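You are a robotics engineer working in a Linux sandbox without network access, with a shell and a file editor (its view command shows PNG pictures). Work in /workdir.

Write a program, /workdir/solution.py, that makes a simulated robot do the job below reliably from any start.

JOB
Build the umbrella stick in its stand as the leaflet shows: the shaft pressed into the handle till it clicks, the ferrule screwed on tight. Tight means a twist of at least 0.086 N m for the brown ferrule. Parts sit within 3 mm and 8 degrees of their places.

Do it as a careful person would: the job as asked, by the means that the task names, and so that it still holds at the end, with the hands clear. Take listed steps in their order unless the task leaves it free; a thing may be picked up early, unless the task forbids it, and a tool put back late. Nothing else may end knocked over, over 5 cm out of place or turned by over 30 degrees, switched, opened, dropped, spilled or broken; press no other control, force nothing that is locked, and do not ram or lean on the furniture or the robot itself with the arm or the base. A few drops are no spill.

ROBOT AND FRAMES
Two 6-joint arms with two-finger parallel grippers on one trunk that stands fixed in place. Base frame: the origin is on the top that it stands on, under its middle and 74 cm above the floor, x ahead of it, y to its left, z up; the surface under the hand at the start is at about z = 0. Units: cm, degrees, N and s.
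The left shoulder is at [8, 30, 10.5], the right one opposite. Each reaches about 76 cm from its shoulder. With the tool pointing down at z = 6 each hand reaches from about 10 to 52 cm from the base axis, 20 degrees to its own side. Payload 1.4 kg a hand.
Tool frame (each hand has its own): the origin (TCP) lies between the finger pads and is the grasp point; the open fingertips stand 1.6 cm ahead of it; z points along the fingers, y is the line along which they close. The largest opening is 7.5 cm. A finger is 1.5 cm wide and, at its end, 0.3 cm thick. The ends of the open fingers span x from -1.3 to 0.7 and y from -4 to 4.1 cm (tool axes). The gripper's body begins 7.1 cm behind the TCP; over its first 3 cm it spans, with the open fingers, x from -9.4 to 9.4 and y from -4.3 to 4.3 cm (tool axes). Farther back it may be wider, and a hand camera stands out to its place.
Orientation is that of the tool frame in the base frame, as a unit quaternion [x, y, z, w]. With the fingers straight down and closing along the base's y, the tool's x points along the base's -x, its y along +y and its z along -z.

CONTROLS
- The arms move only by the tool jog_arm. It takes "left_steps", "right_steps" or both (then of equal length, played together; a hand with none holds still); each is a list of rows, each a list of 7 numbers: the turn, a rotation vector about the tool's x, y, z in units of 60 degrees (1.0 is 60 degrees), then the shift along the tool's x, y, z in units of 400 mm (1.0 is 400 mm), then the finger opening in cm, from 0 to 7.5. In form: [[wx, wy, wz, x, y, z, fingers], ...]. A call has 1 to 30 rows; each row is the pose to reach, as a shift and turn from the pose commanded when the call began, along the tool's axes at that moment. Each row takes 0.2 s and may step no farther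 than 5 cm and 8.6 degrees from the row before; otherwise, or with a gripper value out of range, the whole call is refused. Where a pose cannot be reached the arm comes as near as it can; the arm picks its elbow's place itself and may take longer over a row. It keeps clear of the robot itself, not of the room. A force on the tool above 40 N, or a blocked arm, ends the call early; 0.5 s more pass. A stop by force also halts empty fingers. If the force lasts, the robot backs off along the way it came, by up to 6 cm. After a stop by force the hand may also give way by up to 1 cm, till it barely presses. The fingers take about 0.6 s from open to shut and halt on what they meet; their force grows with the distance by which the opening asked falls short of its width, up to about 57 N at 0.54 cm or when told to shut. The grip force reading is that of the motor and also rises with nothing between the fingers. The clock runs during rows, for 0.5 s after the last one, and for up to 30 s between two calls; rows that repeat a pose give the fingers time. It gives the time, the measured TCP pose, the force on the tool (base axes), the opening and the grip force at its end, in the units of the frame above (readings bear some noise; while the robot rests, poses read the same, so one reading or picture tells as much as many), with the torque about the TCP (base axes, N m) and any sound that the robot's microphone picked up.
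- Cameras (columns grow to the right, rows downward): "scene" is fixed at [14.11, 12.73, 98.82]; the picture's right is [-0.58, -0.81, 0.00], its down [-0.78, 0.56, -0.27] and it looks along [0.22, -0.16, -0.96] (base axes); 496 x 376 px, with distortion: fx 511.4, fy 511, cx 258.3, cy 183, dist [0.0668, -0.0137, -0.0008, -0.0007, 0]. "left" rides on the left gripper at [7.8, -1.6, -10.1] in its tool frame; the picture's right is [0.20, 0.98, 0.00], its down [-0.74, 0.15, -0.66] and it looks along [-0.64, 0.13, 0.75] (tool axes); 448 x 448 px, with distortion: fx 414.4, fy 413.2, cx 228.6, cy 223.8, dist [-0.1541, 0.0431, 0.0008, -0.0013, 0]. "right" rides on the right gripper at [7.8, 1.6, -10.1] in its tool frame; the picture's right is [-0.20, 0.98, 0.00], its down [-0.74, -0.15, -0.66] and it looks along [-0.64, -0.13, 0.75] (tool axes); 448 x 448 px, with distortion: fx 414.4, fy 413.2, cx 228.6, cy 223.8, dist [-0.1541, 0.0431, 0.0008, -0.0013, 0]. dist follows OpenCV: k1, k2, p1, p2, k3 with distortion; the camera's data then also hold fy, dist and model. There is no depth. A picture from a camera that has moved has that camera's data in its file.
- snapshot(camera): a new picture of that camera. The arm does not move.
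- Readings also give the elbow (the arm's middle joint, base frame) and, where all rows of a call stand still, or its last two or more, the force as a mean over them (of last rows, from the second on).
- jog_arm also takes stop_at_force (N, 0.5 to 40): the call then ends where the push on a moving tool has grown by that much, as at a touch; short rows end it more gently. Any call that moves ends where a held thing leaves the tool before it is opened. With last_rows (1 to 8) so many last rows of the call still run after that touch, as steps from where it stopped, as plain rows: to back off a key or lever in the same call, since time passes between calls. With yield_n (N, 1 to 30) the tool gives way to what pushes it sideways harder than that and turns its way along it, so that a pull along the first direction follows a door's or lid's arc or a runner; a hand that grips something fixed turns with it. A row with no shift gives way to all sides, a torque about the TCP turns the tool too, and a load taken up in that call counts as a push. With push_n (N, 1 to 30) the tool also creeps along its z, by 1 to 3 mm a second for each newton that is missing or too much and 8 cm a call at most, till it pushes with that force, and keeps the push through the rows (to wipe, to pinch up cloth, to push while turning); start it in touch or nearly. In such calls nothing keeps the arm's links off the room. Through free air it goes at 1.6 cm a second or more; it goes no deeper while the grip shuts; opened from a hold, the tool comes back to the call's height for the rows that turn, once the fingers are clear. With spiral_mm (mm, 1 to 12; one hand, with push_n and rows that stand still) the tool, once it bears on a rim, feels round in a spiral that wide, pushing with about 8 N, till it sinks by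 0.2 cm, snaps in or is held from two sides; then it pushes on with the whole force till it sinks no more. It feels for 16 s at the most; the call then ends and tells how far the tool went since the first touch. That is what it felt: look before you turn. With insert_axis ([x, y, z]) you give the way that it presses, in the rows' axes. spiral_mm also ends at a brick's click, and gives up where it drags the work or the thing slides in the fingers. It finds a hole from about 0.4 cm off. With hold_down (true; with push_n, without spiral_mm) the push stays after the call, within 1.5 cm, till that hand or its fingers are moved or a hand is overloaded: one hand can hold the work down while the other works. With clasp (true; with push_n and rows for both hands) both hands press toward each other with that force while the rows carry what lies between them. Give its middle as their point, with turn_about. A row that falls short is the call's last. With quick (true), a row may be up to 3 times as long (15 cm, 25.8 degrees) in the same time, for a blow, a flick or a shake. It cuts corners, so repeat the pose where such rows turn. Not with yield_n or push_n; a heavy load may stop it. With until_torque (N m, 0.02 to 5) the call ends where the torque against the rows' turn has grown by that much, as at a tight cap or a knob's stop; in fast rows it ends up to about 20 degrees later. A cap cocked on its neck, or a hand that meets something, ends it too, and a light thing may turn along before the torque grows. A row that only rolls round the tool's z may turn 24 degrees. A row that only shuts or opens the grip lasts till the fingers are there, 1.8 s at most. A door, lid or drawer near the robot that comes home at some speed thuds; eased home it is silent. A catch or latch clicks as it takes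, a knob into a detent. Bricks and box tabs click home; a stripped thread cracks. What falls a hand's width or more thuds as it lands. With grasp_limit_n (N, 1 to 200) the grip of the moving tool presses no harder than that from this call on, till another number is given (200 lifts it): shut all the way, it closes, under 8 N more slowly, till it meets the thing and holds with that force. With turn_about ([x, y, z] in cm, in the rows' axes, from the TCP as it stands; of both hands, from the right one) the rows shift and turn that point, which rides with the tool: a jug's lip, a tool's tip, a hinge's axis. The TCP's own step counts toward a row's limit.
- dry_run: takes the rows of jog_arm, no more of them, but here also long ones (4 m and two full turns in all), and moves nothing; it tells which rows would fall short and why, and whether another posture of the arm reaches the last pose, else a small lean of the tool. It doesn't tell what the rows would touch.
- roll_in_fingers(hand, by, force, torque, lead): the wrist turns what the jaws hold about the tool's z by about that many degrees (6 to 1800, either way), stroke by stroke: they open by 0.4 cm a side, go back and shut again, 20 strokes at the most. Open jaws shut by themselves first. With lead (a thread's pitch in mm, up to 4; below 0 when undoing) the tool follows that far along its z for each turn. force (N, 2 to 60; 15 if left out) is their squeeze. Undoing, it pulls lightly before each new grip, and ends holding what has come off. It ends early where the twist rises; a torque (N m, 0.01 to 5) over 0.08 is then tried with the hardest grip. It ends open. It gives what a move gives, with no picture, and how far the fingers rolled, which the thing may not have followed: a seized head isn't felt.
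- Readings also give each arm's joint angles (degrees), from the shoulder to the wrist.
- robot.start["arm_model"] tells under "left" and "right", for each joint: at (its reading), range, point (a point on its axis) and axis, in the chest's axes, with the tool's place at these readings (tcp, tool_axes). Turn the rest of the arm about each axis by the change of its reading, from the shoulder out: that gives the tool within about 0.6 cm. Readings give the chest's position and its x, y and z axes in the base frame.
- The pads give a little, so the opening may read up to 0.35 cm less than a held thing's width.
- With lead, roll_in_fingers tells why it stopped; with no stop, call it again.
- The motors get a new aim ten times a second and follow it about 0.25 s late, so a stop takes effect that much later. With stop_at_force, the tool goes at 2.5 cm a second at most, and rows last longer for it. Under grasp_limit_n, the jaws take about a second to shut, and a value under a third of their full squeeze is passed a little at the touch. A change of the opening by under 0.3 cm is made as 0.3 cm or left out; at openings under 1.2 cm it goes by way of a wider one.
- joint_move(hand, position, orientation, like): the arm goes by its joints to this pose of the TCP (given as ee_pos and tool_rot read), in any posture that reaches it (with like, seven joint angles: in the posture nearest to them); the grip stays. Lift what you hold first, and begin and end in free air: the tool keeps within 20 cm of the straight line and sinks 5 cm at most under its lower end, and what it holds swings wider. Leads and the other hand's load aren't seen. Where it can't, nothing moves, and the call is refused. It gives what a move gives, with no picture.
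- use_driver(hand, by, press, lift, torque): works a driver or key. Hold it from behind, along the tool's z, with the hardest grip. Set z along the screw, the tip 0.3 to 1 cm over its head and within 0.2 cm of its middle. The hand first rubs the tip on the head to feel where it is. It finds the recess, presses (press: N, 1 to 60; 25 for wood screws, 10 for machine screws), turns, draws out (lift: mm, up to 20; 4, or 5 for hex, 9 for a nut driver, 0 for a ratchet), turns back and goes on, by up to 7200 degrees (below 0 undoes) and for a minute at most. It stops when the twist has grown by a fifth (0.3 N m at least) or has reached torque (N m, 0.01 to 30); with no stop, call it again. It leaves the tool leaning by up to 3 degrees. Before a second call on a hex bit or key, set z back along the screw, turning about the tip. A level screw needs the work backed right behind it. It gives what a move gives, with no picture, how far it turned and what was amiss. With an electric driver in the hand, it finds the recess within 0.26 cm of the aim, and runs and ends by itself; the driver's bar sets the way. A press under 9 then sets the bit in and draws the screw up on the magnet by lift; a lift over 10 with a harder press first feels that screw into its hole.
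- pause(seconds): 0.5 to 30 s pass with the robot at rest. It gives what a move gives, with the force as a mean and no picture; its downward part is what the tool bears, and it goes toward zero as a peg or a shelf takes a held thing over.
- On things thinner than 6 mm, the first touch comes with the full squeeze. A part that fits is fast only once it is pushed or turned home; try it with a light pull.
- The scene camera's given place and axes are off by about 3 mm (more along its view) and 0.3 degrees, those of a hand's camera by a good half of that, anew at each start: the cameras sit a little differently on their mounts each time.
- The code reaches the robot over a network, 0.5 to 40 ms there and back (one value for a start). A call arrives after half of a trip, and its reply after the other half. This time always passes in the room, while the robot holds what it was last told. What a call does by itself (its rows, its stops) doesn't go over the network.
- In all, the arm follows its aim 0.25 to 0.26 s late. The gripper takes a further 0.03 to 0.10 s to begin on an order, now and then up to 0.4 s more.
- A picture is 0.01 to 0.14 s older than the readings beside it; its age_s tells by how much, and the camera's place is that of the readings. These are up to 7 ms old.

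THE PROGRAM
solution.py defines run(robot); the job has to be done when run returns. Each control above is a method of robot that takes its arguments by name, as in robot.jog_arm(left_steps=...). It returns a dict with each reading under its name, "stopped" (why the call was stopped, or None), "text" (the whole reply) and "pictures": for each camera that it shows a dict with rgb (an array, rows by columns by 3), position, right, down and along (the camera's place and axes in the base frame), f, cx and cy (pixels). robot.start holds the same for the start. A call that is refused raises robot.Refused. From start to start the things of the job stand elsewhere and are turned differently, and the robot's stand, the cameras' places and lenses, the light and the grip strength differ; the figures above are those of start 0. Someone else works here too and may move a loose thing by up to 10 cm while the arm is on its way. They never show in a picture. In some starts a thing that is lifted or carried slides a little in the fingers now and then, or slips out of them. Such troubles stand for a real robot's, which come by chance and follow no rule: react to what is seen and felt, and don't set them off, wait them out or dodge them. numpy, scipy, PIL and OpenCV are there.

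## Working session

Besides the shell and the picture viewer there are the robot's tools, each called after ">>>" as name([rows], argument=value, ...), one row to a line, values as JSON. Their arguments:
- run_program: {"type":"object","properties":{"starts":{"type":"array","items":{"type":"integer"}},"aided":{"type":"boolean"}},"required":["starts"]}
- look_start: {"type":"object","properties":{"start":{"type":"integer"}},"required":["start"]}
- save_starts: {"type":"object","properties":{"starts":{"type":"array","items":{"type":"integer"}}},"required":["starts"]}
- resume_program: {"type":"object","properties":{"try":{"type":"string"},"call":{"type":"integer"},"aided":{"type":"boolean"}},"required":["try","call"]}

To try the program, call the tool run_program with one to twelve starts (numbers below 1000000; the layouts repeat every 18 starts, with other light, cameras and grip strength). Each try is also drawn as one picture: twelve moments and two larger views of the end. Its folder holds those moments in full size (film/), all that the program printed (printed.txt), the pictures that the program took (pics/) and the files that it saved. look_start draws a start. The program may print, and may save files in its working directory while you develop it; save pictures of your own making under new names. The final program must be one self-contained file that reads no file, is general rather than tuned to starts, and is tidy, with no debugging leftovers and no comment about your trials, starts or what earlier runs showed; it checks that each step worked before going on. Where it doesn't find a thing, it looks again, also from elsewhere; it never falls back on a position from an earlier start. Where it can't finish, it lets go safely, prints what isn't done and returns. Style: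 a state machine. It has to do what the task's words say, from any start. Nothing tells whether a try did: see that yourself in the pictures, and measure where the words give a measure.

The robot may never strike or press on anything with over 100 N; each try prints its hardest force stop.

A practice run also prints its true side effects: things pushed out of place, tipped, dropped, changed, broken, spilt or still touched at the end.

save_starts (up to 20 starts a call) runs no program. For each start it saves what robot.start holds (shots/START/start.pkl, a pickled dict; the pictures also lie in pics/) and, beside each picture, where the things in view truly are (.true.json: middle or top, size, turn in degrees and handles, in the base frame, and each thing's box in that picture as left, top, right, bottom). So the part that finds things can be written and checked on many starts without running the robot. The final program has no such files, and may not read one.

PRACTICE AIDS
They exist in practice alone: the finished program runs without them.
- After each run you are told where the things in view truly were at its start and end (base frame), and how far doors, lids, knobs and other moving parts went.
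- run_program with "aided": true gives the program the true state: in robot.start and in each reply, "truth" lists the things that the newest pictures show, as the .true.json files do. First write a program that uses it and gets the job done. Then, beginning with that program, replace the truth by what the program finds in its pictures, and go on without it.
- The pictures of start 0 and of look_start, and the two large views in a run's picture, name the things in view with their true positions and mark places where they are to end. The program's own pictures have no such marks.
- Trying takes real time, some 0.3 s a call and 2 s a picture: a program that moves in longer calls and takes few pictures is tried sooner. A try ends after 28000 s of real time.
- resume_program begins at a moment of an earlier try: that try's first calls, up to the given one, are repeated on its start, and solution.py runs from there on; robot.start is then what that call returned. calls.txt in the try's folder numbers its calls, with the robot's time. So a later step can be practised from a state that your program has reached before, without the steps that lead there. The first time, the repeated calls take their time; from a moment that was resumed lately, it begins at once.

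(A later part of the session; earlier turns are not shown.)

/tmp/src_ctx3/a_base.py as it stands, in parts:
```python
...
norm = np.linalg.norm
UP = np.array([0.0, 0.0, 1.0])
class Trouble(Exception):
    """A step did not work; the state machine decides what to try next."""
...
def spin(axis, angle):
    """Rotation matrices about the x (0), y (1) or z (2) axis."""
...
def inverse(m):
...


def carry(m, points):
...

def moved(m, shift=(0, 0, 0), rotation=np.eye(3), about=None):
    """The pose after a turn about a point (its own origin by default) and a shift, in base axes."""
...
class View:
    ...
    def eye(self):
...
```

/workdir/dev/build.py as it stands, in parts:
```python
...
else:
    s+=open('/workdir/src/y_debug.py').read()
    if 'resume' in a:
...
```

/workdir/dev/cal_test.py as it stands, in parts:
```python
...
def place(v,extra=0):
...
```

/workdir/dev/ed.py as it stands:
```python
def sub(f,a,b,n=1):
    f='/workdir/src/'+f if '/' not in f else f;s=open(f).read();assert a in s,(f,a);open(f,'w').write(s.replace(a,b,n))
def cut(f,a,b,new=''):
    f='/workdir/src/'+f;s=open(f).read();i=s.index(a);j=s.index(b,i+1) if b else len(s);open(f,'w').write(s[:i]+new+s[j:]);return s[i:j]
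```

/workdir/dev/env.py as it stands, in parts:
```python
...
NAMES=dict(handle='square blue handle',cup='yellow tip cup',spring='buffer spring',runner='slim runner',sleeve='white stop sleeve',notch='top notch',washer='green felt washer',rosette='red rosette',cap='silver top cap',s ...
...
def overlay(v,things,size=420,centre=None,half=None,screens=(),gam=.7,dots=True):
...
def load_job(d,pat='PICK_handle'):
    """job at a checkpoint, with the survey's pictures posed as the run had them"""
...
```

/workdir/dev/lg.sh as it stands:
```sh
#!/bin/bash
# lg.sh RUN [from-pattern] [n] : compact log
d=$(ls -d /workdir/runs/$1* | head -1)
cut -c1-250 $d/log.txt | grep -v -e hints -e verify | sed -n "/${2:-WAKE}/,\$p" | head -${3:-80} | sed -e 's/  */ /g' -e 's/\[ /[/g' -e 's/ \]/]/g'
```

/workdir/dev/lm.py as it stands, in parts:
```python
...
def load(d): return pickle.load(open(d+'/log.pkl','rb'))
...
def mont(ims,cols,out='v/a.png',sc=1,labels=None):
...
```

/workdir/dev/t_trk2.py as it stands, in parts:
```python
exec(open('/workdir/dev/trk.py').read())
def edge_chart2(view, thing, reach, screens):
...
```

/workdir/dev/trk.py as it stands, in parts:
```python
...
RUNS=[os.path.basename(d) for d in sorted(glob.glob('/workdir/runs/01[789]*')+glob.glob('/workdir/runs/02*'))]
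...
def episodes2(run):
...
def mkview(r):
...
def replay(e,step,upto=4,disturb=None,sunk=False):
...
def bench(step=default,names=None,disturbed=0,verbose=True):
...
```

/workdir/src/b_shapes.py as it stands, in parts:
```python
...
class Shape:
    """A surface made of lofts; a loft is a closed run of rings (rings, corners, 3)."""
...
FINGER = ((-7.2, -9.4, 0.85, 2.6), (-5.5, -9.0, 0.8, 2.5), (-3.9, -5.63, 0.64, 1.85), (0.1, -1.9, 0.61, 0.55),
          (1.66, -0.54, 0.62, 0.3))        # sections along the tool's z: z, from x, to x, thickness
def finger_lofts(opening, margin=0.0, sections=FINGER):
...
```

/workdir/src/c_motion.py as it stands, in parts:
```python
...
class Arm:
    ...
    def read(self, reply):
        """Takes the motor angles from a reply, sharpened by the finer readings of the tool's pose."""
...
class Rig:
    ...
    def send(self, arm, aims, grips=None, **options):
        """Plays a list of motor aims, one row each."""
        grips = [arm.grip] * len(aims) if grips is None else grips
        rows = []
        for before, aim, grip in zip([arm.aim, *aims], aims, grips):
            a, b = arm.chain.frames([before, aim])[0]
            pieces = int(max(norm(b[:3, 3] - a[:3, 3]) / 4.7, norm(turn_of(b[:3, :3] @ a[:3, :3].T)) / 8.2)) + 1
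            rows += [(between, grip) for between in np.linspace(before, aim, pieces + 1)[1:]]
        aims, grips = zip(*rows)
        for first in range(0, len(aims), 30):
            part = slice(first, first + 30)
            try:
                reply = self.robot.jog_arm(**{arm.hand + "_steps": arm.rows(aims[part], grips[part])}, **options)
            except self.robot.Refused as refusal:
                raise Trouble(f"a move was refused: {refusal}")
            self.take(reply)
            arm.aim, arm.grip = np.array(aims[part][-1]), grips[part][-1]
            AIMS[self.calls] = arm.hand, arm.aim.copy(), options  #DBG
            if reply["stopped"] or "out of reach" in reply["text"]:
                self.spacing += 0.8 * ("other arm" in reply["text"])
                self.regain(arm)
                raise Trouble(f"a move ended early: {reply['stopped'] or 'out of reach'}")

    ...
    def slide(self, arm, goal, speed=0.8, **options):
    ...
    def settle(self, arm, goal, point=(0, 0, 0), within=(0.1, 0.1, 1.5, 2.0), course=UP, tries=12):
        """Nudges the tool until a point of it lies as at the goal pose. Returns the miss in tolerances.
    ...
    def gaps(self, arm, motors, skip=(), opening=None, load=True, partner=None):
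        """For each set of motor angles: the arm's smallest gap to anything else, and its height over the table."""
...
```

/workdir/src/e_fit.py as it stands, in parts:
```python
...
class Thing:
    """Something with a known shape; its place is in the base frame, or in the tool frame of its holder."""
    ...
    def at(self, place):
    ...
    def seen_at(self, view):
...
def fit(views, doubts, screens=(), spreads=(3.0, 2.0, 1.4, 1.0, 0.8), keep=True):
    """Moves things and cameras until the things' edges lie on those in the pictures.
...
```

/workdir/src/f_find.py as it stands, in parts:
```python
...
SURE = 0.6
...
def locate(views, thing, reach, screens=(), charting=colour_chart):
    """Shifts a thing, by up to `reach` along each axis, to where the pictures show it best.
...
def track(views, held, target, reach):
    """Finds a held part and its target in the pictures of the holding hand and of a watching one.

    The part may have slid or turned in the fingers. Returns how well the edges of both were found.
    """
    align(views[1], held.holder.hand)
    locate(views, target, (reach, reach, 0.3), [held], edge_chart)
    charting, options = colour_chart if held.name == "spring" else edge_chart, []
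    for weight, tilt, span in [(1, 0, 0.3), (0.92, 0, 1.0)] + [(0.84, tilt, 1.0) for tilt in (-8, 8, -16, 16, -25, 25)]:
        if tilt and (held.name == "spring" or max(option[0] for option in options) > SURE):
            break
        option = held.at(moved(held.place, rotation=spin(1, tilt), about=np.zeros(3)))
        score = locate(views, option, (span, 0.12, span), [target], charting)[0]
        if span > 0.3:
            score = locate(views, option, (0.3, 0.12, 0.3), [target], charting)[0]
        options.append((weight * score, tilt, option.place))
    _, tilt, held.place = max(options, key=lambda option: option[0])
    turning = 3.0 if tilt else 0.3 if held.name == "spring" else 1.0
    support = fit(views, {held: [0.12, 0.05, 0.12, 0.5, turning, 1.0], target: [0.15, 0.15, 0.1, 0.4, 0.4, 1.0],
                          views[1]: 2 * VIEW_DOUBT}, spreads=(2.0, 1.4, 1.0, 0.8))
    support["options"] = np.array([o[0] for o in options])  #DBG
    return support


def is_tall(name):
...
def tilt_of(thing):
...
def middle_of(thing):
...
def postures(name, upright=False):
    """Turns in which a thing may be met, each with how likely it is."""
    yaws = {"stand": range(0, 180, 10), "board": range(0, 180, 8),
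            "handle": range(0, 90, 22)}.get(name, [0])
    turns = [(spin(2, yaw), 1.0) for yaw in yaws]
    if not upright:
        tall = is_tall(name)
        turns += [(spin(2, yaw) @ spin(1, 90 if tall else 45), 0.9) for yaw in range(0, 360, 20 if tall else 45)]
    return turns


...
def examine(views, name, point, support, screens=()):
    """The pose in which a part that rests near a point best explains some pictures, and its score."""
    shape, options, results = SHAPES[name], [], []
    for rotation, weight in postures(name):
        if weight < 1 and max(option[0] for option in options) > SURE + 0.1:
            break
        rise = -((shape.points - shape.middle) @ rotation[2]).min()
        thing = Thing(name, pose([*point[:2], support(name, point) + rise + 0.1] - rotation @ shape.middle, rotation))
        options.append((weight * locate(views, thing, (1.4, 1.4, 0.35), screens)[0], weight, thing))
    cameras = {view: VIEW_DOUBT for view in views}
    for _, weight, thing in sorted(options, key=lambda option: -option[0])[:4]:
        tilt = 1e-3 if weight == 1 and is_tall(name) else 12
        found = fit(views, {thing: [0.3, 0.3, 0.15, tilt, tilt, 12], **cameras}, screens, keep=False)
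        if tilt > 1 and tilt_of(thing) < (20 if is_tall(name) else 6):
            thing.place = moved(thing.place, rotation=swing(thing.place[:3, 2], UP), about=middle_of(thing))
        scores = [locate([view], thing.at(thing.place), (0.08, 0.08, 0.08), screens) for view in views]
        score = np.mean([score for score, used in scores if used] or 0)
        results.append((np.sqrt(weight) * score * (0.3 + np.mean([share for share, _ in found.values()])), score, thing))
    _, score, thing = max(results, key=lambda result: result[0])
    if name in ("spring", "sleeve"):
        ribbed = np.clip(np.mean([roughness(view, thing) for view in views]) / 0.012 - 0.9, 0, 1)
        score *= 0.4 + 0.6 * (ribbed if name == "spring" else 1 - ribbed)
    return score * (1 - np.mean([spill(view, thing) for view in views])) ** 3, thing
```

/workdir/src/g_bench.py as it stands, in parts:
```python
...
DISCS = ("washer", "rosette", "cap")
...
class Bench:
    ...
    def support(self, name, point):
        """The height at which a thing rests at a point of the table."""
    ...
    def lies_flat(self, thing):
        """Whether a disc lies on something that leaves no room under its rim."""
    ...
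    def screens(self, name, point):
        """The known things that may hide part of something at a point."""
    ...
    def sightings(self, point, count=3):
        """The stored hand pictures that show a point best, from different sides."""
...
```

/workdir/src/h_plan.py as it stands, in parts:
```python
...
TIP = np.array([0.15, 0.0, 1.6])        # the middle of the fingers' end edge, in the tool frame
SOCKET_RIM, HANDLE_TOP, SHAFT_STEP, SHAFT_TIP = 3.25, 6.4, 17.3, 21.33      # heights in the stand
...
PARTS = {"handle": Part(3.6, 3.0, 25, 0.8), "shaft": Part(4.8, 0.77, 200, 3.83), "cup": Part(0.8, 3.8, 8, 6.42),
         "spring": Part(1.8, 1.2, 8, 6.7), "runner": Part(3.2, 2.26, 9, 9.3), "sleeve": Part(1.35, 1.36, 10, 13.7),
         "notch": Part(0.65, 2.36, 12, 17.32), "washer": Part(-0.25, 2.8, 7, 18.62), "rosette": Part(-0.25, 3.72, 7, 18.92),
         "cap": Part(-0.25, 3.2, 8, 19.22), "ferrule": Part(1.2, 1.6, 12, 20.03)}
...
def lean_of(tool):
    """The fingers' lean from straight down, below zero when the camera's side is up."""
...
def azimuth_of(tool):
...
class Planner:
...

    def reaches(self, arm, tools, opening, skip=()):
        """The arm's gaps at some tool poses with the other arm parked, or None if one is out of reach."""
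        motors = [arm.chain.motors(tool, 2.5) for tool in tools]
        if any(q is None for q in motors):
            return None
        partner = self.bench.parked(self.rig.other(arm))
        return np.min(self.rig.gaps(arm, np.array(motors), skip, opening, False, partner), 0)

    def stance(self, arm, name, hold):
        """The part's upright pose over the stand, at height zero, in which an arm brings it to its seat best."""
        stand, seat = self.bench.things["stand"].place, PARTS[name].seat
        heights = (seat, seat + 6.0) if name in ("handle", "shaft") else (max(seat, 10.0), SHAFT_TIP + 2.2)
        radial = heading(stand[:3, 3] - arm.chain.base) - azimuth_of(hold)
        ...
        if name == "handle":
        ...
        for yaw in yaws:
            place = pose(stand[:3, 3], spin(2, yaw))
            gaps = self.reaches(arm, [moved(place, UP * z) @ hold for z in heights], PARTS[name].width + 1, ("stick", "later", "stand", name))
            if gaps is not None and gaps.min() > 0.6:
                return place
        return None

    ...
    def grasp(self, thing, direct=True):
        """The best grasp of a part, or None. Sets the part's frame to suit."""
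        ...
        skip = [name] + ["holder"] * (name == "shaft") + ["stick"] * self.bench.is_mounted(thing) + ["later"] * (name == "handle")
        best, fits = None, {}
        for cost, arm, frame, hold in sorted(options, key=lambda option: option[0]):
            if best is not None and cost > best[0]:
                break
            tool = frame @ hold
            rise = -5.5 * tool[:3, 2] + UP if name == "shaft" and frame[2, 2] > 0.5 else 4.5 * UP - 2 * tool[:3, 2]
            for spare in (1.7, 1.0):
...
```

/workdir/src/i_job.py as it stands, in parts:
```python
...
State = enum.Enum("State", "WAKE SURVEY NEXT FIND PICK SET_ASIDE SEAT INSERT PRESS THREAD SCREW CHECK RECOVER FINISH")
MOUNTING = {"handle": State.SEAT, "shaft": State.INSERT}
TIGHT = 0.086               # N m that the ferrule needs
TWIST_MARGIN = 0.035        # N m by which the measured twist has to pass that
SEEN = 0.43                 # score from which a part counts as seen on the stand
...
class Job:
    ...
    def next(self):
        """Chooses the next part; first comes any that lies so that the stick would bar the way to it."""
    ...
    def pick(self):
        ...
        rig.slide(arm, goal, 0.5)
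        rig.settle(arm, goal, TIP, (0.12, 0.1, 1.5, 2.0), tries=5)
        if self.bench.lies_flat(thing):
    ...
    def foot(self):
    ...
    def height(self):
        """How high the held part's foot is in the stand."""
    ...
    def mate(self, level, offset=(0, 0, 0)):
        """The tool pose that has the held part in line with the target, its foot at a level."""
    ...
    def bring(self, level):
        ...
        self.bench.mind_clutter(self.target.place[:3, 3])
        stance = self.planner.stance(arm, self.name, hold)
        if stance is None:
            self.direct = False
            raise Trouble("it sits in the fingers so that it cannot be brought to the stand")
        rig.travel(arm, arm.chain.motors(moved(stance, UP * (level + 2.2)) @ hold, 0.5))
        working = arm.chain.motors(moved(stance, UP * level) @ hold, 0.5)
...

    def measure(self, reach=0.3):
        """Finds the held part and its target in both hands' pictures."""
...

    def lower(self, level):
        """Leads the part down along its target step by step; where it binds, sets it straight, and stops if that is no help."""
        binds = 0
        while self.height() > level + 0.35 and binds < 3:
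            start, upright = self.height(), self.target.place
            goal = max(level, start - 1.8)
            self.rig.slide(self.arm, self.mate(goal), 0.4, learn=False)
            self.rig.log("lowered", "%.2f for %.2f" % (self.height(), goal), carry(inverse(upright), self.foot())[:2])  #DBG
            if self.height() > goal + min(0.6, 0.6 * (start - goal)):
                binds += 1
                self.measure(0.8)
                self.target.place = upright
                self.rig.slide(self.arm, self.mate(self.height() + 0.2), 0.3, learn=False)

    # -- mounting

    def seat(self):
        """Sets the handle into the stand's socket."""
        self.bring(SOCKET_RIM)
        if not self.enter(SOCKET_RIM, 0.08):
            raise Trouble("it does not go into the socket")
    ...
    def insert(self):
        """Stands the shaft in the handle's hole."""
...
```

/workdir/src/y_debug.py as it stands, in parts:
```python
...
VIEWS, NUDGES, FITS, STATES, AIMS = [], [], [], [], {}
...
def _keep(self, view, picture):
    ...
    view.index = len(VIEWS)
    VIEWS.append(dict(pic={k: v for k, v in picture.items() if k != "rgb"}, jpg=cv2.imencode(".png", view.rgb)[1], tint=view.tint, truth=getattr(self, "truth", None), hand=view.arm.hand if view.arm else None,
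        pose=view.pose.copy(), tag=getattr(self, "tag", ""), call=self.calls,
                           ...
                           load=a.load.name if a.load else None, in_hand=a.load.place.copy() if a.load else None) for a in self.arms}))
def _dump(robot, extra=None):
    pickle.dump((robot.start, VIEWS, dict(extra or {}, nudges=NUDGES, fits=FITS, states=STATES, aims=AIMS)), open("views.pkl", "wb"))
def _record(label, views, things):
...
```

```bash
cd /workdir; for s in 18 22 25 26 31 32; do echo "-- $s"; grep -E "verify notch" runs/017_start$s/log.txt | tail -1| cut -c1-150; dev/lg.sh 017_start$s "PICK notch" 9 | grep -E "grasp|glance|lifted|measure" | sed -e 's/target.*rel/rel/' | cut -c1-170; done
```

```text
-- 18
[61 125s]   verify notch [36.97 19.81  1.84] 2 0.77 [37.04 20.02  1.51] [-0.13 -0.03  0.99]
[399 580s] grasp left True lean 38 world 46 az 1 open 3.4 [37.13 20.04 0.86]
[403 590s] glance 68 0.62 [0.02 0.02 0.05] [-0.4 1.24 0.51] <37.5 19.2 1.6 t0 y34>
[405 592s] glance 69 0.51 [0. -0.01 -0.] [-0.9 0.61 -1.68] <37.5 19.2 1.6 t0 y34>
[411 603s] lifted 70 2.31 0.41 <37.5 19.2 6.6 t0 y34>
[415 611s] measure 71 [0.56 0.53 0.39 0.54 0.37 0.45 0.32 0.4] held [-0.1 -0.05 -0.05] 5.9 rel [0.05 -0.09 23.8] tilt 5.5 <35.1 4.4 24.5 t5 y-6>
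[418 617s] measure 72 [0.7 0.65] held [0.01 0. -0.] 0.5 rel [0.11 0.15 21.81] tilt 0.8 <35.1 4.7 22.4 t0 y-6>
-- 22
[66 152s]   verify notch [19.53  1.5   0.65] 2 0.56 [19.73  1.51  0.41] [-0.33 -0.16  0.93]
[372 617s] grasp left True lean 38 world 17 az -154 open 4.1 [19.94 1.61 -0.19]
[376 629s] glance 62 0.52 [-0.26 0.06 0.16] [-0.58 2.07 1.44] <20.3 2.0 0.7 t0 y-49>
[378 632s] glance 63 0.56 [-0.02 -0.05 0.05] [-1.38 2.27 -0.62] <20.3 2.0 0.7 t0 y-49>
[385 642s] lifted 64 2.3 0.69 <20.3 2.1 5.4 t1 y-50>
[389 652s] measure 65 [0.46 0.43 0.44 0.34 0.56 0.34 0.46 0.37] held [-0.2 -0.01 -0.01] -15.5 rel [0.19 -0.12 23.79] tilt 15.4 <35.0 4.5 24.4 t17 y61>
[393 662s] measure 66 [0.7 0.64] held [-0. 0.01 0.] -0.0 rel [-0.1 -0. 22.04] tilt 0.8 <34.9 4.5 22.7 t2 y61>
-- 25
[67 152s]   verify notch [34.45 12.48  0.94] 3 0.42 [35.7  12.77  0.55] [-0.77 -0.38  0.51]
[429 685s] grasp left True lean 38 world 48 az -9 open 4.1 [30.47 6.27 0.26]
[433 694s] glance 70 0.46 [-0.06 -0.1 -0.13] [0.03 0.12 -0.74] <29.9 7.5 0.8 t13 y171>
[435 697s] glance 71 0.48 [-0.01 -0.01 -0.02] [0.18 -0.69 1.23] <29.9 7.5 0.8 t13 y171>
[442 708s] lifted 72 2.34 0.48 <29.9 7.4 5.6 t12 y170>
[446 717s] measure 73 [0.54 0.52 0.46 0.42 0.42 0.37 0.36 0.41] held [-0.23 -0.05 0.39] -0.9 rel [0.04 -0.52 23.44] tilt 1.0 <35.0 4.0 24.1 t2 y136>
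[449 720s] measure 74 [0.53 0.48 0.37 0.42 0.36 0.33 0.33 0.32] held [-0.01 0. 0.01] -0.2 rel [0.09 -0.18 21.78] tilt 0.5 <35.0 4.3 22.4 t1 y136>
-- 26
[67 146s]   verify notch [45.67  7.05  0.94] 2 0.67 [45.89  7.23  0.51] [-0.29 -0.04  0.96]
[374 584s] grasp left True lean 32 world 46 az -27 open 3.4 [46.08 7.25 -0.11]
[378 596s] glance 64 0.52 [-0.02 0.02 -0.06] [0.41 0.38 1.89] <46.7 6.6 0.7 t0 y-157>
[380 598s] glance 65 0.52 [0.06 -0.06 0.25] [-0.18 -1.03 -0.71] <46.7 6.6 0.7 t0 y-157>
[385 607s] lifted 66 2.34 0.28 <46.6 6.5 4.9 t2 y-157>
[389 616s] measure 67 [0.44 0.43 0.39 0.44 0.35 0.48 0.33 0.43] held [0.19 -0.1 -0.23] 17.3 rel [-0.08 0.14 23.69] tilt 17.9 <35.1 4.6 24.3 t16 y-171>
[393 628s] measure 68 [0.61 0.56] held [-0.1 0. 0.06] -1.8 rel [0.12 0.01 21.9] tilt 3.4 <35.1 4.6 22.6 t6 y-172>
-- 31
[69 150s]   verify notch [38.57 23.88  0.65] 2 0.73 [38.86 23.89  0.57] [-0.28 -0.12  0.95]
[382 610s] grasp left True lean 32 world 48 az 1 open 4.1 [39.04 23.97 -0.05]
[386 620s] glance 64 0.54 [-0.03 -0.02 -0.08] [0.07 -2.32 -2.66] <38.1 24.1 0.7 t0 y-65>
[388 622s] glance 65 0.48 [-0. 0.01 -0.01] [-0.71 -2.57 -4.62] <38.1 24.1 0.7 t0 y-65>
[398 639s] lifted 66 2.34 0.26 <38.0 23.8 5.5 t0 y-64>
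[402 649s] measure 67 [0.37 0.37 0.28 0.37 0.3 0.41 0.3 0.44] held [-0.08 -0.16 -0.56] 22.6 rel [-0.27 0.3 23.99] tilt 22.7 <30.0 -0.3 24.5 t22 y-108>
-- 32
[61 128s]   verify notch [29.87  9.72  0.94] 2 0.64 [30.    9.89  0.8 ] [-0.45  0.28  0.85]
[391 571s] grasp right True lean 38 world 9 az 128 open 4.1 [30.29 9.71 0.25]
[395 584s] glance 70 0.39 [-0.13 -0.08 -0.03] [-1.26 -4.36 4.35] <30.3 9.7 1.0 t50 y-3>
[397 587s] glance 71 0.41 [0. -0.01 -0.] [0.32 -0.83 3.32] <30.3 9.7 1.0 t50 y-3>
[407 600s] lifted 72 2.33 0.38 <30.3 9.7 5.8 t50 y-1>
[411 609s] measure 73 [0.45 0.4 0.32 0.48 0.33 0.55 0.28 0.45] held [0.18 0.06 -0.44] 15.1 rel [-0.39 -0.02 24.04] tilt 15.1 <34.7 4.6 24.6 t14 y-89>
```

```bash
cd /workdir; for n in cup washer rosette cap; do echo -n "$n: "; for s in 18 22 25 26 31 32; do dev/lg.sh 017_start$s "PICK $n" 9 | grep -E "grasp|glance" | head -2 | sed -E -e 's/.*lean (-?[0-9]+) world (-?[0-9]+).*/\1 \2/' -e 's/.* (t[0-9]+) y.*/\1/' | tr '\n' ' '; echo -n "| "; done; echo; done; python - <<'EOF'
import json,glob
from collections import defaultdict
for n in range(18):
    T=json.load(open(f'/workdir/shots/{n}/pics/000_scene.true.json'))['things']
    print(n,[(t['name'],t['tilt'],t['centre'][2]) for t in T if t.get('tilt',0)>1 and 'leaf' not in t['name'] and 'card' not in t['name']])
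EOF
```

```text
cup: 38 38 t0 | 38 38 t0 | 38 38 t0 | 38 38 t0 | 38 38 t0 | 38 38 t0 | 
washer: 38 38 t0 | 38 38 t0 | 38 38 t0 | 38 38 t0 | 38 38 t0 | 38 38 t0 | 
rosette: 38 38 t0 | 38 38 t0 | 38 38 t0 | 38 38 t0 | 38 38 t0 | 38 38 t0 | 
cap: 38 38 t0 | 38 38 t0 | 38 38 t0 | 38 38 t0 | 38 38 t0 | 38 38 t0 | 
0 []
1 []
2 []
3 []
4 []
5 []
6 []
7 [('square blue handle', 90, 2.4), ('top notch', 13, 0.8)]
8 []
9 []
10 []
11 []
12 []
13 [('slim runner', 83, 1.0)]
14 [('top notch', 50, 1.0)]
15 []
16 []
17 []
```

```bash
cd /workdir; python - <<'EOF'
import sys;sys.path.insert(0,'dev')
from ed import *
sub('f_find.py','''tilt = 1e-3 if weight == 1 and is_tall(name) else 12''','''tilt = 1e-3 if weight == 1 and is_tall(name) or name == "notch" else 12''')
sub('f_find.py','''spin(1, 90 if tall else 45), 0.9) for yaw in range(0, 360, 20 if tall else 45)]''','''spin(1, 90 if tall else 48), 0.9) for yaw in range(0, 360, 20 if tall else 30)]''')
EOF
cat > dev/t_notch.py <<'EOF'
exec(open('/workdir/dev/env.py').read())
for run in ['017_start18','017_start22','017_start25','017_start26','017_start31','017_start32','016_start14','016_start7','016_start13','016_start5']:
    job,s,V,X=load_job(run,'NEXT_None');b=job.bench;b.look=lambda *a,**k:False
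    T=[t for v in V for t in v.rec['truth'] or [] if t['name']==NAMES['notch']][0]
    p=middle_of(b.things['notch']);old=b.things['notch'].place[:3,2];views=b.sightings(p)
    sc,t=examine(views,'notch',p,b.support,b.screens('notch',p))
    print(run,len(views),'score %.2f'%sc,'old',old,'new',t.place[:3,2],middle_of(t)-p,'z %.2f'%middle_of(t)[2],'true',T['tilt'],T['centre'][2],T['yaw'])
EOF
OMP_NUM_THREADS=1 python dev/t_notch.py
```

```text
017_start18 2 score 0.83 old [-0.13 -0.03  0.99] new [-0. -0.  1.] [ 0.05 -0.02 -0.  ] z 1.51 true 0 1.6 34.0
017_start22 3 score 0.66 old [-0.33 -0.16  0.93] new [0. 0. 1.] [-0.08 -0.04  0.14] z 0.56 true 0 0.7 -49.0
017_start25 3 score 0.51 old [-0.18  0.03  0.98] new [-0. -0.  1.] [-0.03  0.03 -0.02] z 0.88 true 13 0.8 171.0
017_start26 2 score 0.77 old [-0.29 -0.04  0.96] new [0. 0. 1.] [-0.16  0.03  0.25] z 0.77 true 0 0.7 -157.0
017_start31 2 score 0.76 old [-0.28 -0.12  0.95] new [ 0. -0.  1.] [-0.09 -0.05  0.05] z 0.62 true 0 0.7 -65.0
017_start32 2 score 0.70 old [-0.45  0.28  0.85] new [-0.63  0.39  0.67] [-0.06 -0.02  0.18] z 0.99 true 50 1.0 -3.0
016_start14 2 score 0.62 old [-0.59  0.4   0.71] new [-0.63  0.39  0.67] [ 0.03 -0.01 -0.  ] z 1.00 true 50 1.0 -3.0
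016_start7 3 score 0.54 old [-0.14  0.01  0.99] new [-0. -0.  1.] [-0.2   0.07  0.18] z 0.86 true 13 0.8 171.0
016_start13 2 score 0.74 old [-0.  0.  1.] new [0. 0. 1.] [-0.04 -0.   -0.02] z 0.67 true 0 0.7 -65.0
016_start5 3 score 0.64 old [-0.  0.  1.] new [0. 0. 1.] [-0.06 -0.01  0.06] z 0.51 true 0 0.7 108.0
```

```bash
cd /workdir; python - <<'EOF'
import sys;sys.path.insert(0,'dev')
from ed import *
# A: looser margins once the part is in the hand
sub('h_plan.py','''    def reaches(self, arm, tools, opening, skip=()):
        """The arm's gaps at some tool poses with the other arm parked, or None if one is out of reach."""
        motors = [arm.chain.motors(tool, 2.5) for tool in tools]''','''    def reaches(self, arm, tools, opening, skip=(), margin=2.5):
        """The arm's gaps at some tool poses with the other arm parked, or None if one is out of reach."""
        motors = [arm.chain.motors(tool, margin) for tool in tools]''')
sub('h_plan.py','''    def stance(self, arm, name, hold):''','''    def stance(self, arm, name, hold, caution=1.0):''')
sub('h_plan.py','''            gaps = self.reaches(arm, [moved(place, UP * z) @ hold for z in heights], PARTS[name].width + 1, ("stick", "later", "stand", name))
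            if gaps is not None and gaps.min() > 0.6:''','''            gaps = self.reaches(arm, [moved(place, UP * z) @ hold for z in heights], PARTS[name].width + 1,
                                ("stick", "later", "stand", name), 4 * caution)
            if gaps is not None and gaps.min() > 0.8 * caution:''')
sub('i_job.py','''        stance = self.planner.stance(arm, self.name, hold)
        if stance is None:
            self.direct = False
            raise Trouble("it sits in the fingers so that it cannot be brought to the stand")
''','''        stances = (self.planner.stance(arm, self.name, hold, caution) for caution in (1.0, 0.4))
        stance = next((stance for stance in stances if stance is not None), None)
        if stance is None:
            self.direct = False
            raise Trouble("it sits in the fingers so that it cannot be brought to the stand")
''')
# C: a part that seems sunk into the table
sub('h_plan.py','''        best, fits = None, {}
        for cost, arm, frame, hold in sorted(options, key=lambda option: option[0]):
            if best is not None and cost > best[0]:
                break
            tool = frame @ hold
''','''        sunk = self.bench.support(name, middle_of(thing)) - carry(thing.place, thing.shape.points)[:, 2].min()
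        best, fits = None, {}
        for cost, arm, frame, hold in sorted(options, key=lambda option: option[0]):
            if best is not None and cost > best[0]:
                break
            tool = moved(frame @ hold, UP * max(sunk, 0.0))
''')
# D
sub('c_motion.py','''        rows = []
        for before, aim, grip in zip([arm.aim, *aims], aims, grips):''','''        aims, rows = np.clip(aims, arm.chain.low + 0.3, arm.chain.high - 0.3), []
        for before, aim, grip in zip([arm.aim, *aims], aims, grips):''')
sub('i_job.py','''rig.settle(arm, goal, TIP, (0.12, 0.1, 1.5, 2.0), tries=5)''','''rig.settle(arm, goal, TIP, (0.12, 0.12, 1.5, 2.0), tries=8)''')
# B
cut('i_job.py','    def lower(self, level):','    # -- mounting','''    def lower(self, level):
        """Leads the part down along its target step by step; where it binds, tries again a little beside."""
        rig, binds = self.rig, 0
        while self.height() > level + 0.35 and binds < 4:
            start, upright = self.height(), self.target.place
            goal = max(level, start - (1.2 if binds else 1.8))
            rig.slide(self.arm, self.mate(goal), 0.4, learn=False)
            rig.log("lowered", "%.2f for %.2f" % (self.height(), goal), carry(inverse(upright), self.foot())[:2])  #DBG
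            if self.height() > goal + min(0.6, 0.6 * (start - goal)):
                binds += 1
                self.measure(0.8)
                self.joined = self.height() < MOUTHS.get(self.name, SHAFT_TIP) - 0.6
                self.target.place = upright
                if not self.joined:
                    raise Trouble("it catches at the very start")
                relieved = self.mate(self.height() + 0.3, 0.12 * spin(2, 137 * binds)[:, 0])
                rig.slide(self.arm, relieved, 0.3, learn=False)
                rig.settle(self.arm, relieved, self.arm.load.place[:3, 3], (0.1, 0.2, 1.3, 3.0), tries=5)

''')
sub('i_job.py','''MOUNTING = {"handle": State.SEAT, "shaft": State.INSERT}
''','''MOUNTING = {"handle": State.SEAT, "shaft": State.INSERT}
MOUTHS = {"handle": SOCKET_RIM, "shaft": HANDLE_TOP}
''')
sub('y_debug.py','''jpg=cv2.imencode(".png", view.rgb)[1], tint''','''jpg=_spool(view.rgb), tint''')
sub('y_debug.py','''def _dump(robot, extra=None):
''','''SPOOL = open("spool.bin", "w+b")
def _spool(rgb):
    data = cv2.imencode(".png", rgb)[1].tobytes(); SPOOL.write(data); return len(data)
def _dump(robot, extra=None):
    SPOOL.seek(0)
    for v in VIEWS: v["jpg"] = np.frombuffer(SPOOL.read(v["jpg"]), np.uint8)
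    SPOOL.truncate(0)
''')
EOF
cat dev/mock.py | head -60; grep -n "out of reach" src/i_job.py src/c_motion.py
```

```text
import pickle,json,sys,numpy as np,os
from scipy.spatial.transform import Rotation as Rot
class Mock:
    class Refused(Exception): pass
    def __init__(s,G,n):
        s.G=G;s.start=pickle.load(open(f'/workdir/shots/{n}/start.pkl','rb'));s.start['truth']=json.load(open(f'/workdir/shots/{n}/pics/000_scene.true.json'))['things']
        s.ch={h:G['Chain'](h,s.start) for h in('left','right')};s.q={h:np.delete(s.start[h+'_joint angles'],2) for h in s.ch};s.T={h:s.ch[h].frames(s.q[h])[0] for h in s.ch};s.g={h:7.5 for h in s.ch};s.t=0
    def rep(s):
        o=dict(stopped=None,text='',t=s.t,pictures={})
        for h,c in s.ch.items():
            T=c.frames(s.q[h])[0];o.update({h+'_joint angles':np.insert(s.q[h],2,0).round(1),h+'_ee_pos':T[:3,3].round(2),h+'_tool_rot':Rot.from_matrix(T[:3,:3]).as_quat().round(3),h+'_grip_width':s.g[h],h+'_force':[0,0,0],h+'_torque':[0,0,0],h+'_grip_force':0})
        return o
    def jog_arm(s,left_steps=None,right_steps=None,**kw):
        G=s.G
        for h,rows in(('left',left_steps),('right',right_steps)):
            if not rows: continue
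            T0=s.T[h];assert len(rows)<=30
            for r in rows:
                T=T0@G['pose'](np.array(r[3:6])*40,G['turn'](np.array(r[:3])*60));D=G['inverse'](s.T[h])@T
                if np.linalg.norm(D[:3,3])>5 or np.linalg.norm(G['turn_of'](D[:3,:3]))>8.6: raise s.Refused(f'step {D[:3,3]} {G["turn_of"](D[:3,:3])}')
                s.T[h]=T;a=s.ch[h].solve(T);s.q[h]=np.clip(s.q[h],a-G['FRICTION'],a+G['FRICTION']);s.g[h]=r[6];s.t+=.2
        s.t+=.5;return s.rep()
    def joint_move(s,hand,position,orientation):
        s.T[hand]=s.G['pose'](position,Rot.from_quat(orientation).as_matrix());return s.rep()
    def dry_run(s,**k): return dict(text='')
    def snapshot(s,camera):
        p=dict(s.start['pictures'][camera])
        if camera!='scene':
            G=s.G;M=G['inverse'](s.ch[camera].frames(np.delete(s.start[camera+'_joint angles'],2))[0])@G['View'](p).pose;T=s.ch[camera].frames(s.q[camera])[0]@M
            p.update(position=T[:3,3],right=T[:3,0],down=T[:3,1],along=T[:3,2])
        return dict(pictures={camera:p})
if __name__=='__main__':
    os.makedirs('/tmp/mock',exist_ok=True);os.chdir('/tmp/mock')
    G={};exec(compile(open('/workdir/solution.py').read(),'/workdir/solution.py','exec'),G)
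    G['match_views']=lambda v:[];G['adjust_arms']=lambda *a:[]
    m=Mock(G,int(sys.argv[1]));G['run'](m);print(m.t,len(G['VIEWS']))
src/c_motion.py:145:            if reply["stopped"] or "out of reach" in reply["text"]:
src/c_motion.py:148:                raise Trouble(f"a move ended early: {reply['stopped'] or 'out of reach'}")
src/c_motion.py:206:        """Motor angles along the straight line to a tool pose, or None if some lie out of reach."""
src/c_motion.py:215:            raise Trouble("a straight move is out of reach")
```

```bash
cd /workdir; cat > dev/t_flat.py <<'EOF'
exec(open('/workdir/dev/env.py').read())
job,s,V,X=load_job('017_start25','1012_PICK_cap');b=job.bench;t=b.things['cap'];print(t.place[:3,3],tilt_of(t),b.lies_flat(t))
for n in DISCS:
  for d in (True,False):
    t0=time.time();th=Thing(n,t.place.copy());g=job.planner.grasp(th,d);print(n,d,g and (g.arm.hand,lean_of(g.hold),lean_of(th.place@g.hold),azimuth_of(th.place@g.hold),g.opening,carry(g.hold,TIP)),time.time()-t0)
EOF
OMP_NUM_THREADS=1 python dev/t_flat.py; OMP_NUM_THREADS=1 python dev/trk.py notch; python dev/build.py
```

```text
[25.57 15.39 -0.39] 9.300638353159375e-16 True
washer True ('right', np.float64(32.0), np.float64(31.999999999999993), np.float64(68.5480947421746), 4.5, array([0.11, 0.33, 0.39])) 0.11040902137756348
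washer False ('right', np.float64(15.000000000000014), np.float64(15.000000000000014), np.float64(68.5480947421746), 4.5, array([0.13, 0.39, 0.24])) 0.20542216300964355
rosette True ('right', np.float64(32.0), np.float64(31.999999999999993), np.float64(68.5480947421746), 5.42, array([0.11, 0.33, 0.39])) 0.10900449752807617
rosette False ('right', np.float64(15.000000000000014), np.float64(15.000000000000014), np.float64(68.5480947421746), 5.42, array([0.13, 0.39, 0.24])) 0.20735406875610352
cap True ('right', np.float64(32.0), np.float64(31.999999999999993), np.float64(68.5480947421746), 4.9, array([0.11, 0.33, 0.39])) 0.10891532897949219
cap False ('right', np.float64(15.000000000000014), np.float64(15.000000000000014), np.float64(68.5480947421746), 4.9, array([0.13, 0.39, 0.24])) 0.20800042152404785
notch    mean [ 0.03  0.01  0.02 -0.06] sd [0.03 0.05 0.04 1.98] bad ['7/25:75(0.08,0.11,4)', '7/25:76(0.04,0.13,6)']
3.302762031555176
```

```bash
cd /workdir; cat > dev/trkshow.py <<'EOF'
exec(open('/workdir/dev/trk.py').read().split("if __name__")[0])
ims=[];L=[]
for a in sys.argv[1:]:
    run,i=a.split(':');i=int(i)
    e=[e for r in RUNS if r.endswith(run) for e in episodes2(r) if any(m['i']==i for m in e['meas'])][0]
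    for x in replay(e,default,9):
        print(x['i'],'%.2f %.2f z %.2f tilt %.1f'%(x['along'],x['across'],x['z'],x['tilt']),x['info'].pop('options'),np.array([v[0] for v in x['info'].values()]))
        if x['i']==i:
            for v in x['vs']:
                for dots in (0,1): ims.append(overlay(v,x['things'],420,x['things'][0].seen_at(v)[:3,3],1400/norm(v.eye-x['things'][0].seen_at(v)[:3,3])*.7,dots=dots));L.append(a)
mont(ims,4,labels=L)
EOF
python dev/trkshow.py start25:76 start26:68
```

```text
73 0.02 -0.01 z 0.01 tilt -1.0 [0.57 0.54 0.47 0.4  0.42 0.37 0.37 0.35] [0.67 0.6  0.7  0.76]
74 0.06 0.06 z 0.04 tilt -0.6 [0.57 0.52 0.39 0.4  0.37 0.36 0.35 0.34] [0.67 0.62 0.84 0.82]
75 0.08 0.11 z 0.01 tilt 4.2 [0.5  0.48 0.38 0.38 0.35 0.37 0.33 0.3 ] [0.31 0.64 0.62 0.76]
76 0.04 0.13 z -0.06 tilt 6.4 [0.53 0.49 0.47 0.38 0.37 0.35 0.34 0.32] [0.38 0.69 0.55 0.79]
67 0.04 -0.05 z 0.01 tilt 1.1 [0.43 0.4  0.36 0.43 0.35 0.48 0.32 0.43] [0.54 0.67 0.61 0.76]
68 0.05 -0.03 z -0.03 tilt -2.3 [0.62 0.57] [0.73 0.64 0.77 0.75]
69 -0.01 -0.02 z -0.01 tilt -1.4 [0.7  0.64] [0.76 0.64 0.86 0.75]
70 0.01 -0.03 z 0.02 tilt -0.7 [0.73 0.67] [0.76 0.81 0.85 0.77]
```

View /workdir/v/a.png

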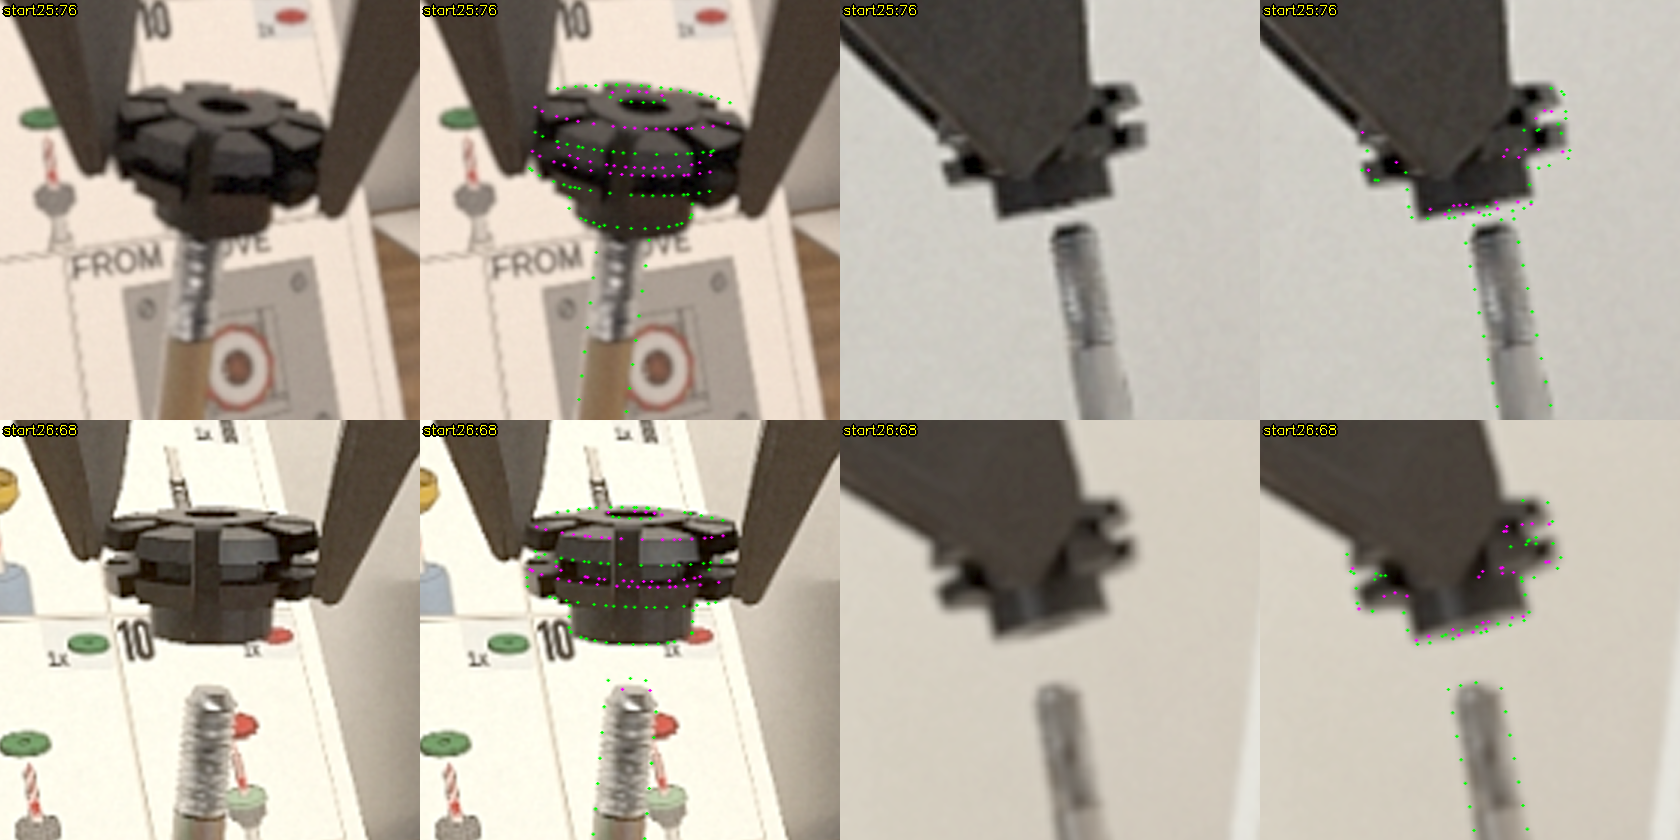

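```bash
cd /workdir; cat > dev/t_own.py <<'EOF'
exec(open('/workdir/dev/trk.py').read().split("if __name__")[0])
for r in RUNS:
  for h in ('left','right'):
    out=[];H=[]
    for e in episodes2(r):
        if e['hand']!=h: continue
        v=mkview(e['meas'][0]['views'][0]);T=v.tools[h];op=v.openings.pop(h)
        f=Thing('fingers',np.eye(4),ARMS[h],Shape(*finger_lofts(op,0,FINGER[2:])));held=Thing(e['name'],e['prior'],ARMS[h])
        s=locate([v],f,(.5,.5,0),[held])[0];fit([v],{f:[.2,.2,1e-3,1e-3,1e-3,1e-3]},[held])
        out.append('%s %.2f(%+.2f %+.2f)'%(e['name'][:3],s,*f.place[:2,3]))
        H.append(replay(e,default,2)[-1]['things'][0] if 0 else 0)
    print(r[9:],h[0],*out)
EOF
OMP_NUM_THREADS=1 python dev/t_own.py
```

```text
18 l han 0.32(-0.06 -0.05) cup 0.34(-0.05 -0.02) spr 0.31(-0.06 -0.01) sle 0.30(-0.05 -0.02) not 0.34(-0.07 -0.02) cap 0.34(-0.05 -0.03) fer 0.32(-0.08 -0.03)
18 r sha 0.33(-0.04 +0.02) run 0.33(-0.03 +0.00) was 0.36(-0.01 +0.02) ros 0.35(-0.01 +0.02)
22 l sha 0.32(-0.11 -0.02) cup 0.32(-0.11 -0.00) not 0.29(-0.11 -0.00) was 0.29(-0.10 -0.01) cap 0.30(-0.08 -0.02)
22 r han 0.31(-0.08 +0.03) spr 0.29(-0.11 -0.03) run 0.30(-0.09 -0.03) sle 0.29(-0.11 -0.03) ros 0.34(-0.08 -0.02) fer 0.31(-0.09 -0.02)
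25 l han 0.31(+0.05 -0.06) not 0.27(+0.04 -0.03) was 0.28(+0.04 -0.06) cap 0.32(+0.02 -0.05)
25 r sha 0.37(-0.06 -0.03) cup 0.34(-0.06 -0.08) spr 0.34(-0.06 -0.05) run 0.34(-0.05 -0.05) sle 0.33(-0.07 -0.07) ros 0.36(-0.04 -0.04)
26 l han 0.30(-0.05 -0.00) cup 0.28(-0.07 +0.06) run 0.31(-0.07 +0.04) not 0.30(-0.08 +0.05) not 0.29(-0.07 +0.05) was 0.31(-0.06 +0.04) cap 0.33(-0.07 +0.03)
26 r sha 0.32(-0.07 -0.02) spr 0.29(-0.08 -0.07) sle 0.28(-0.08 -0.06) ros 0.33(-0.07 -0.05) fer 0.32(-0.07 -0.03)
31 l han 0.28(-0.12 -0.06) cup 0.32(-0.10 -0.05) spr 0.29(-0.19 +0.01) run 0.33(-0.18 -0.01) not 0.33(-0.20 +0.03) was 0.32(-0.09 -0.02) cap 0.32(-0.14 +0.00)
31 r sha 0.31(+0.02 -0.07) sle 0.30(+0.01 -0.10) ros 0.32(+0.04 -0.08) fer 0.33(+0.01 -0.07)
32 l han 0.29(-0.10 +0.08) cup 0.30(-0.06 +0.02) spr 0.30(-0.10 +0.05) was 0.33(-0.08 +0.05) cap 0.30(-0.08 +0.05) fer 0.35(-0.09 +0.04)
32 r sha 0.34(-0.17 +0.06) run 0.33(-0.16 +0.03) sle 0.32(-0.18 +0.02) not 0.34(-0.16 +0.03) ros 0.35(-0.19 -0.01)
```

```bash
cd /workdir; python - <<'EOF'
import sys;sys.path.insert(0,'dev')
from ed import *
sub('f_find.py','''    for weight, tilt, span in [(1, 0, 0.3), (0.92, 0, 1.0)] + [(0.84, tilt, 1.0) for tilt in (-8, 8, -16, 16, -25, 25)]:
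        if tilt and (held.name == "spring" or max(option[0] for option in options) > SURE):
            break
        option = held.at(moved(held.place, rotation=spin(1, tilt), about=np.zeros(3)))
        score = locate(views, option, (span, 0.12, span), [target], charting)[0]
''','''    slides = [(1.1, 0, 0.06), (1.0, 0, 0.3), (0.92, 0, 1.0)]
    for weight, tilt, span in slides + [(0.84, tilt, 1.0) for tilt in (-8, 8, -16, 16, -25, 25)]:
        if tilt and (held.name == "spring" or max(option[0] for option in options) > SURE + 0.05):
            break
        option = held.at(moved(held.place, rotation=spin(1, tilt), about=np.zeros(3)))
        score = locate(views, option, (span, min(span, 0.12), span), [target], charting)[0]
''')
EOF
OMP_NUM_THREADS=1 python dev/trk.py;OMP_NUM_THREADS=1 python dev/trk.py -d
```

```text
handle   mean [ 0.07  0.02  0.09 -0.05] sd [0.05 0.03 0.03 0.4 ] bad []
shaft    mean [-0.11  0.02  0.05 -0.14] sd [0.07 0.04 0.04 0.3 ] bad []
cup      mean [0.02 0.04 0.01 0.31] sd [0.04 0.04 0.02 0.48] bad []
spring   mean [ 0.01  0.02 -0.01 -0.1 ] sd [0.04 0.04 0.09 0.5 ] bad []
runner   mean [ 0.02 -0.03 -0.01  0.34] sd [0.02 0.05 0.04 0.5 ] bad []
sleeve   mean [-0.01  0.   -0.03  0.16] sd [0.04 0.02 0.04 0.42] bad []
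notch    mean [ 0.03  0.    0.02 -0.69] sd [0.03 0.04 0.04 0.65] bad []
washer   mean [ 0.01  0.01 -0.01 -0.2 ] sd [0.04 0.04 0.04 0.28] bad []
rosette  mean [ 0.04  0.03 -0.   -0.06] sd [0.03 0.03 0.04 0.34] bad []
cap      mean [ 0.02  0.   -0.02  0.1 ] sd [0.06 0.05 0.11 0.47] bad ['7/25:141(-0.19,-0.17,-0)']
ferrule  mean [ 0.01 -0.04  0.02 -0.14] sd [0.04 0.06 0.03 0.48] bad []
25.830571174621582
handle   mean [0.08 0.02 0.1  1.66] sd [0.05 0.03 0.05 3.07] bad ['7/31:4(0.18,-0.02,9)', '7/31:5(0.11,0.02,9)']
shaft    mean [-0.22  0.03 -0.18  2.66] sd [0.56 0.07 0.4  1.15] bad ['7/25:18(0.08,-0.04,4)', '7/25:19(0.04,0.04,4)', '7/25:20(0.07,0.06,4)', '7/26:14(0.56,-0.02,3)', '7/26:15(0.46,-0.05,3)', '7/31:12(-1.00,0.16,3)']
cup      mean [0.02 0.04 0.01 0.31] sd [0.04 0.04 0.02 0.48] bad []
spring   mean [0.01 0.02 0.01 4.65] sd [0.04 0.04 0.06 2.06] bad ['7/22:32(0.08,0.02,5)', '7/22:33(0.07,-0.00,6)', '7/22:34(0.04,-0.01,5)', '7/26:34(0.00,-0.03,7)', '7/26:35(0.06,-0.04,7)', '7/31:31(-0.02,0.07,6)']
runner   mean [ 0.02 -0.03 -0.01  0.34] sd [0.02 0.05 0.04 0.49] bad []
sleeve   mean [-0.01  0.   -0.03  0.11] sd [0.04 0.02 0.04 0.61] bad []
notch    mean [ 0.03  0.    0.01 -0.27] sd [0.03 0.04 0.05 1.61] bad ['7/26:68(0.03,-0.05,6)']
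washer   mean [ 0.01  0.01 -0.01 -0.2 ] sd [0.04 0.04 0.04 0.28] bad []
rosette  mean [ 0.02  0.05 -0.05  1.56] sd [0.04 0.04 0.06 2.21] bad ['7/18:95(-0.08,0.06,5)', '7/18:96(0.01,0.11,5)', '7/18:97(0.01,0.11,5)', '7/26:110(0.02,0.10,5)', '7/26:111(-0.01,0.07,3)']
cap      mean [ 0.02 -0.01 -0.    0.13] sd [0.06 0.07 0.09 0.46] bad ['7/25:141(-0.19,-0.24,-0)']
ferrule  mean [ 0.01 -0.04  0.02  0.29] sd [0.05 0.06 0.03 1.13] bad []
28.754987955093384
```

```bash
cd /workdir; python - <<'EOF'
import sys;sys.path.insert(0,'dev')
from ed import *
sub('f_find.py','''    slides = [(1.1, 0, 0.06), (1.0, 0, 0.3), (0.92, 0, 1.0)]
    for weight, tilt, span in slides + [(0.84, tilt, 1.0) for tilt in (-8, 8, -16, 16, -25, 25)]:''','''    slides, step = [(1.1, 0, 0.06), (1.0, 0, 0.3), (0.92, 0, 1.0)], np.clip(30 / held.shape.height, 2.5, 7.5)
    for weight, tilt, span in slides + [(0.88, count * step, 1.0) for count in (-1, 1, -2, 2, -3, 3)]:''')
EOF
OMP_NUM_THREADS=1 python dev/trk.py;OMP_NUM_THREADS=1 python dev/trk.py -d
```

```text
handle   mean [ 0.07  0.02  0.09 -0.05] sd [0.05 0.03 0.03 0.4 ] bad []
shaft    mean [-0.11  0.02  0.05 -0.14] sd [0.07 0.04 0.04 0.3 ] bad []
cup      mean [0.02 0.04 0.01 0.31] sd [0.04 0.04 0.02 0.48] bad []
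spring   mean [ 0.01  0.02 -0.01 -0.1 ] sd [0.04 0.04 0.09 0.5 ] bad []
runner   mean [ 0.02 -0.03 -0.01  0.34] sd [0.02 0.05 0.04 0.49] bad []
sleeve   mean [-0.01  0.   -0.03  0.16] sd [0.04 0.02 0.04 0.42] bad []
notch    mean [ 0.03 -0.    0.02 -0.7 ] sd [0.03 0.04 0.04 0.64] bad []
washer   mean [ 0.01  0.01 -0.01 -0.2 ] sd [0.04 0.04 0.04 0.28] bad []
rosette  mean [ 0.04  0.03 -0.   -0.06] sd [0.03 0.03 0.04 0.34] bad []
cap      mean [ 0.02  0.   -0.02  0.1 ] sd [0.06 0.05 0.11 0.47] bad ['7/25:141(-0.19,-0.17,-0)']
ferrule  mean [ 0.01 -0.04  0.02 -0.14] sd [0.04 0.06 0.03 0.48] bad []
26.31788444519043
handle   mean [0.07 0.02 0.1  1.25] sd [0.05 0.03 0.05 3.16] bad ['7/31:4(0.18,-0.02,9)', '7/31:5(0.11,0.02,9)']
shaft    mean [-0.08  0.02  0.05  0.31] sd [0.09 0.04 0.03 1.1 ] bad []
cup      mean [0.02 0.04 0.01 0.31] sd [0.04 0.04 0.02 0.48] bad []
spring   mean [0.01 0.02 0.01 4.65] sd [0.04 0.04 0.06 2.06] bad ['7/22:32(0.08,0.02,5)', '7/22:33(0.07,-0.00,6)', '7/22:34(0.04,-0.01,5)', '7/26:34(0.00,-0.03,7)', '7/26:35(0.06,-0.04,7)', '7/31:31(-0.02,0.07,6)']
runner   mean [ 0.02 -0.03 -0.01  0.35] sd [0.02 0.05 0.04 0.5 ] bad []
sleeve   mean [-0.01  0.   -0.03  0.1 ] sd [0.04 0.02 0.04 0.6 ] bad []
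notch    mean [ 0.03  0.01  0.02 -0.68] sd [0.03 0.04 0.04 0.66] bad []
washer   mean [ 0.01  0.01 -0.01 -0.2 ] sd [0.04 0.04 0.04 0.28] bad []
rosette  mean [ 0.02  0.05 -0.05  1.57] sd [0.04 0.04 0.06 2.21] bad ['7/18:95(-0.08,0.06,5)', '7/18:96(0.01,0.11,5)', '7/18:97(0.01,0.11,5)', '7/26:110(0.02,0.10,5)', '7/26:111(-0.01,0.07,3)']
cap      mean [ 0.02 -0.01 -0.    0.13] sd [0.06 0.07 0.09 0.47] bad ['7/25:141(-0.19,-0.24,-0)']
ferrule  mean [ 0.01 -0.04  0.02  0.29] sd [0.05 0.06 0.03 1.13] bad []
26.846362829208374
```

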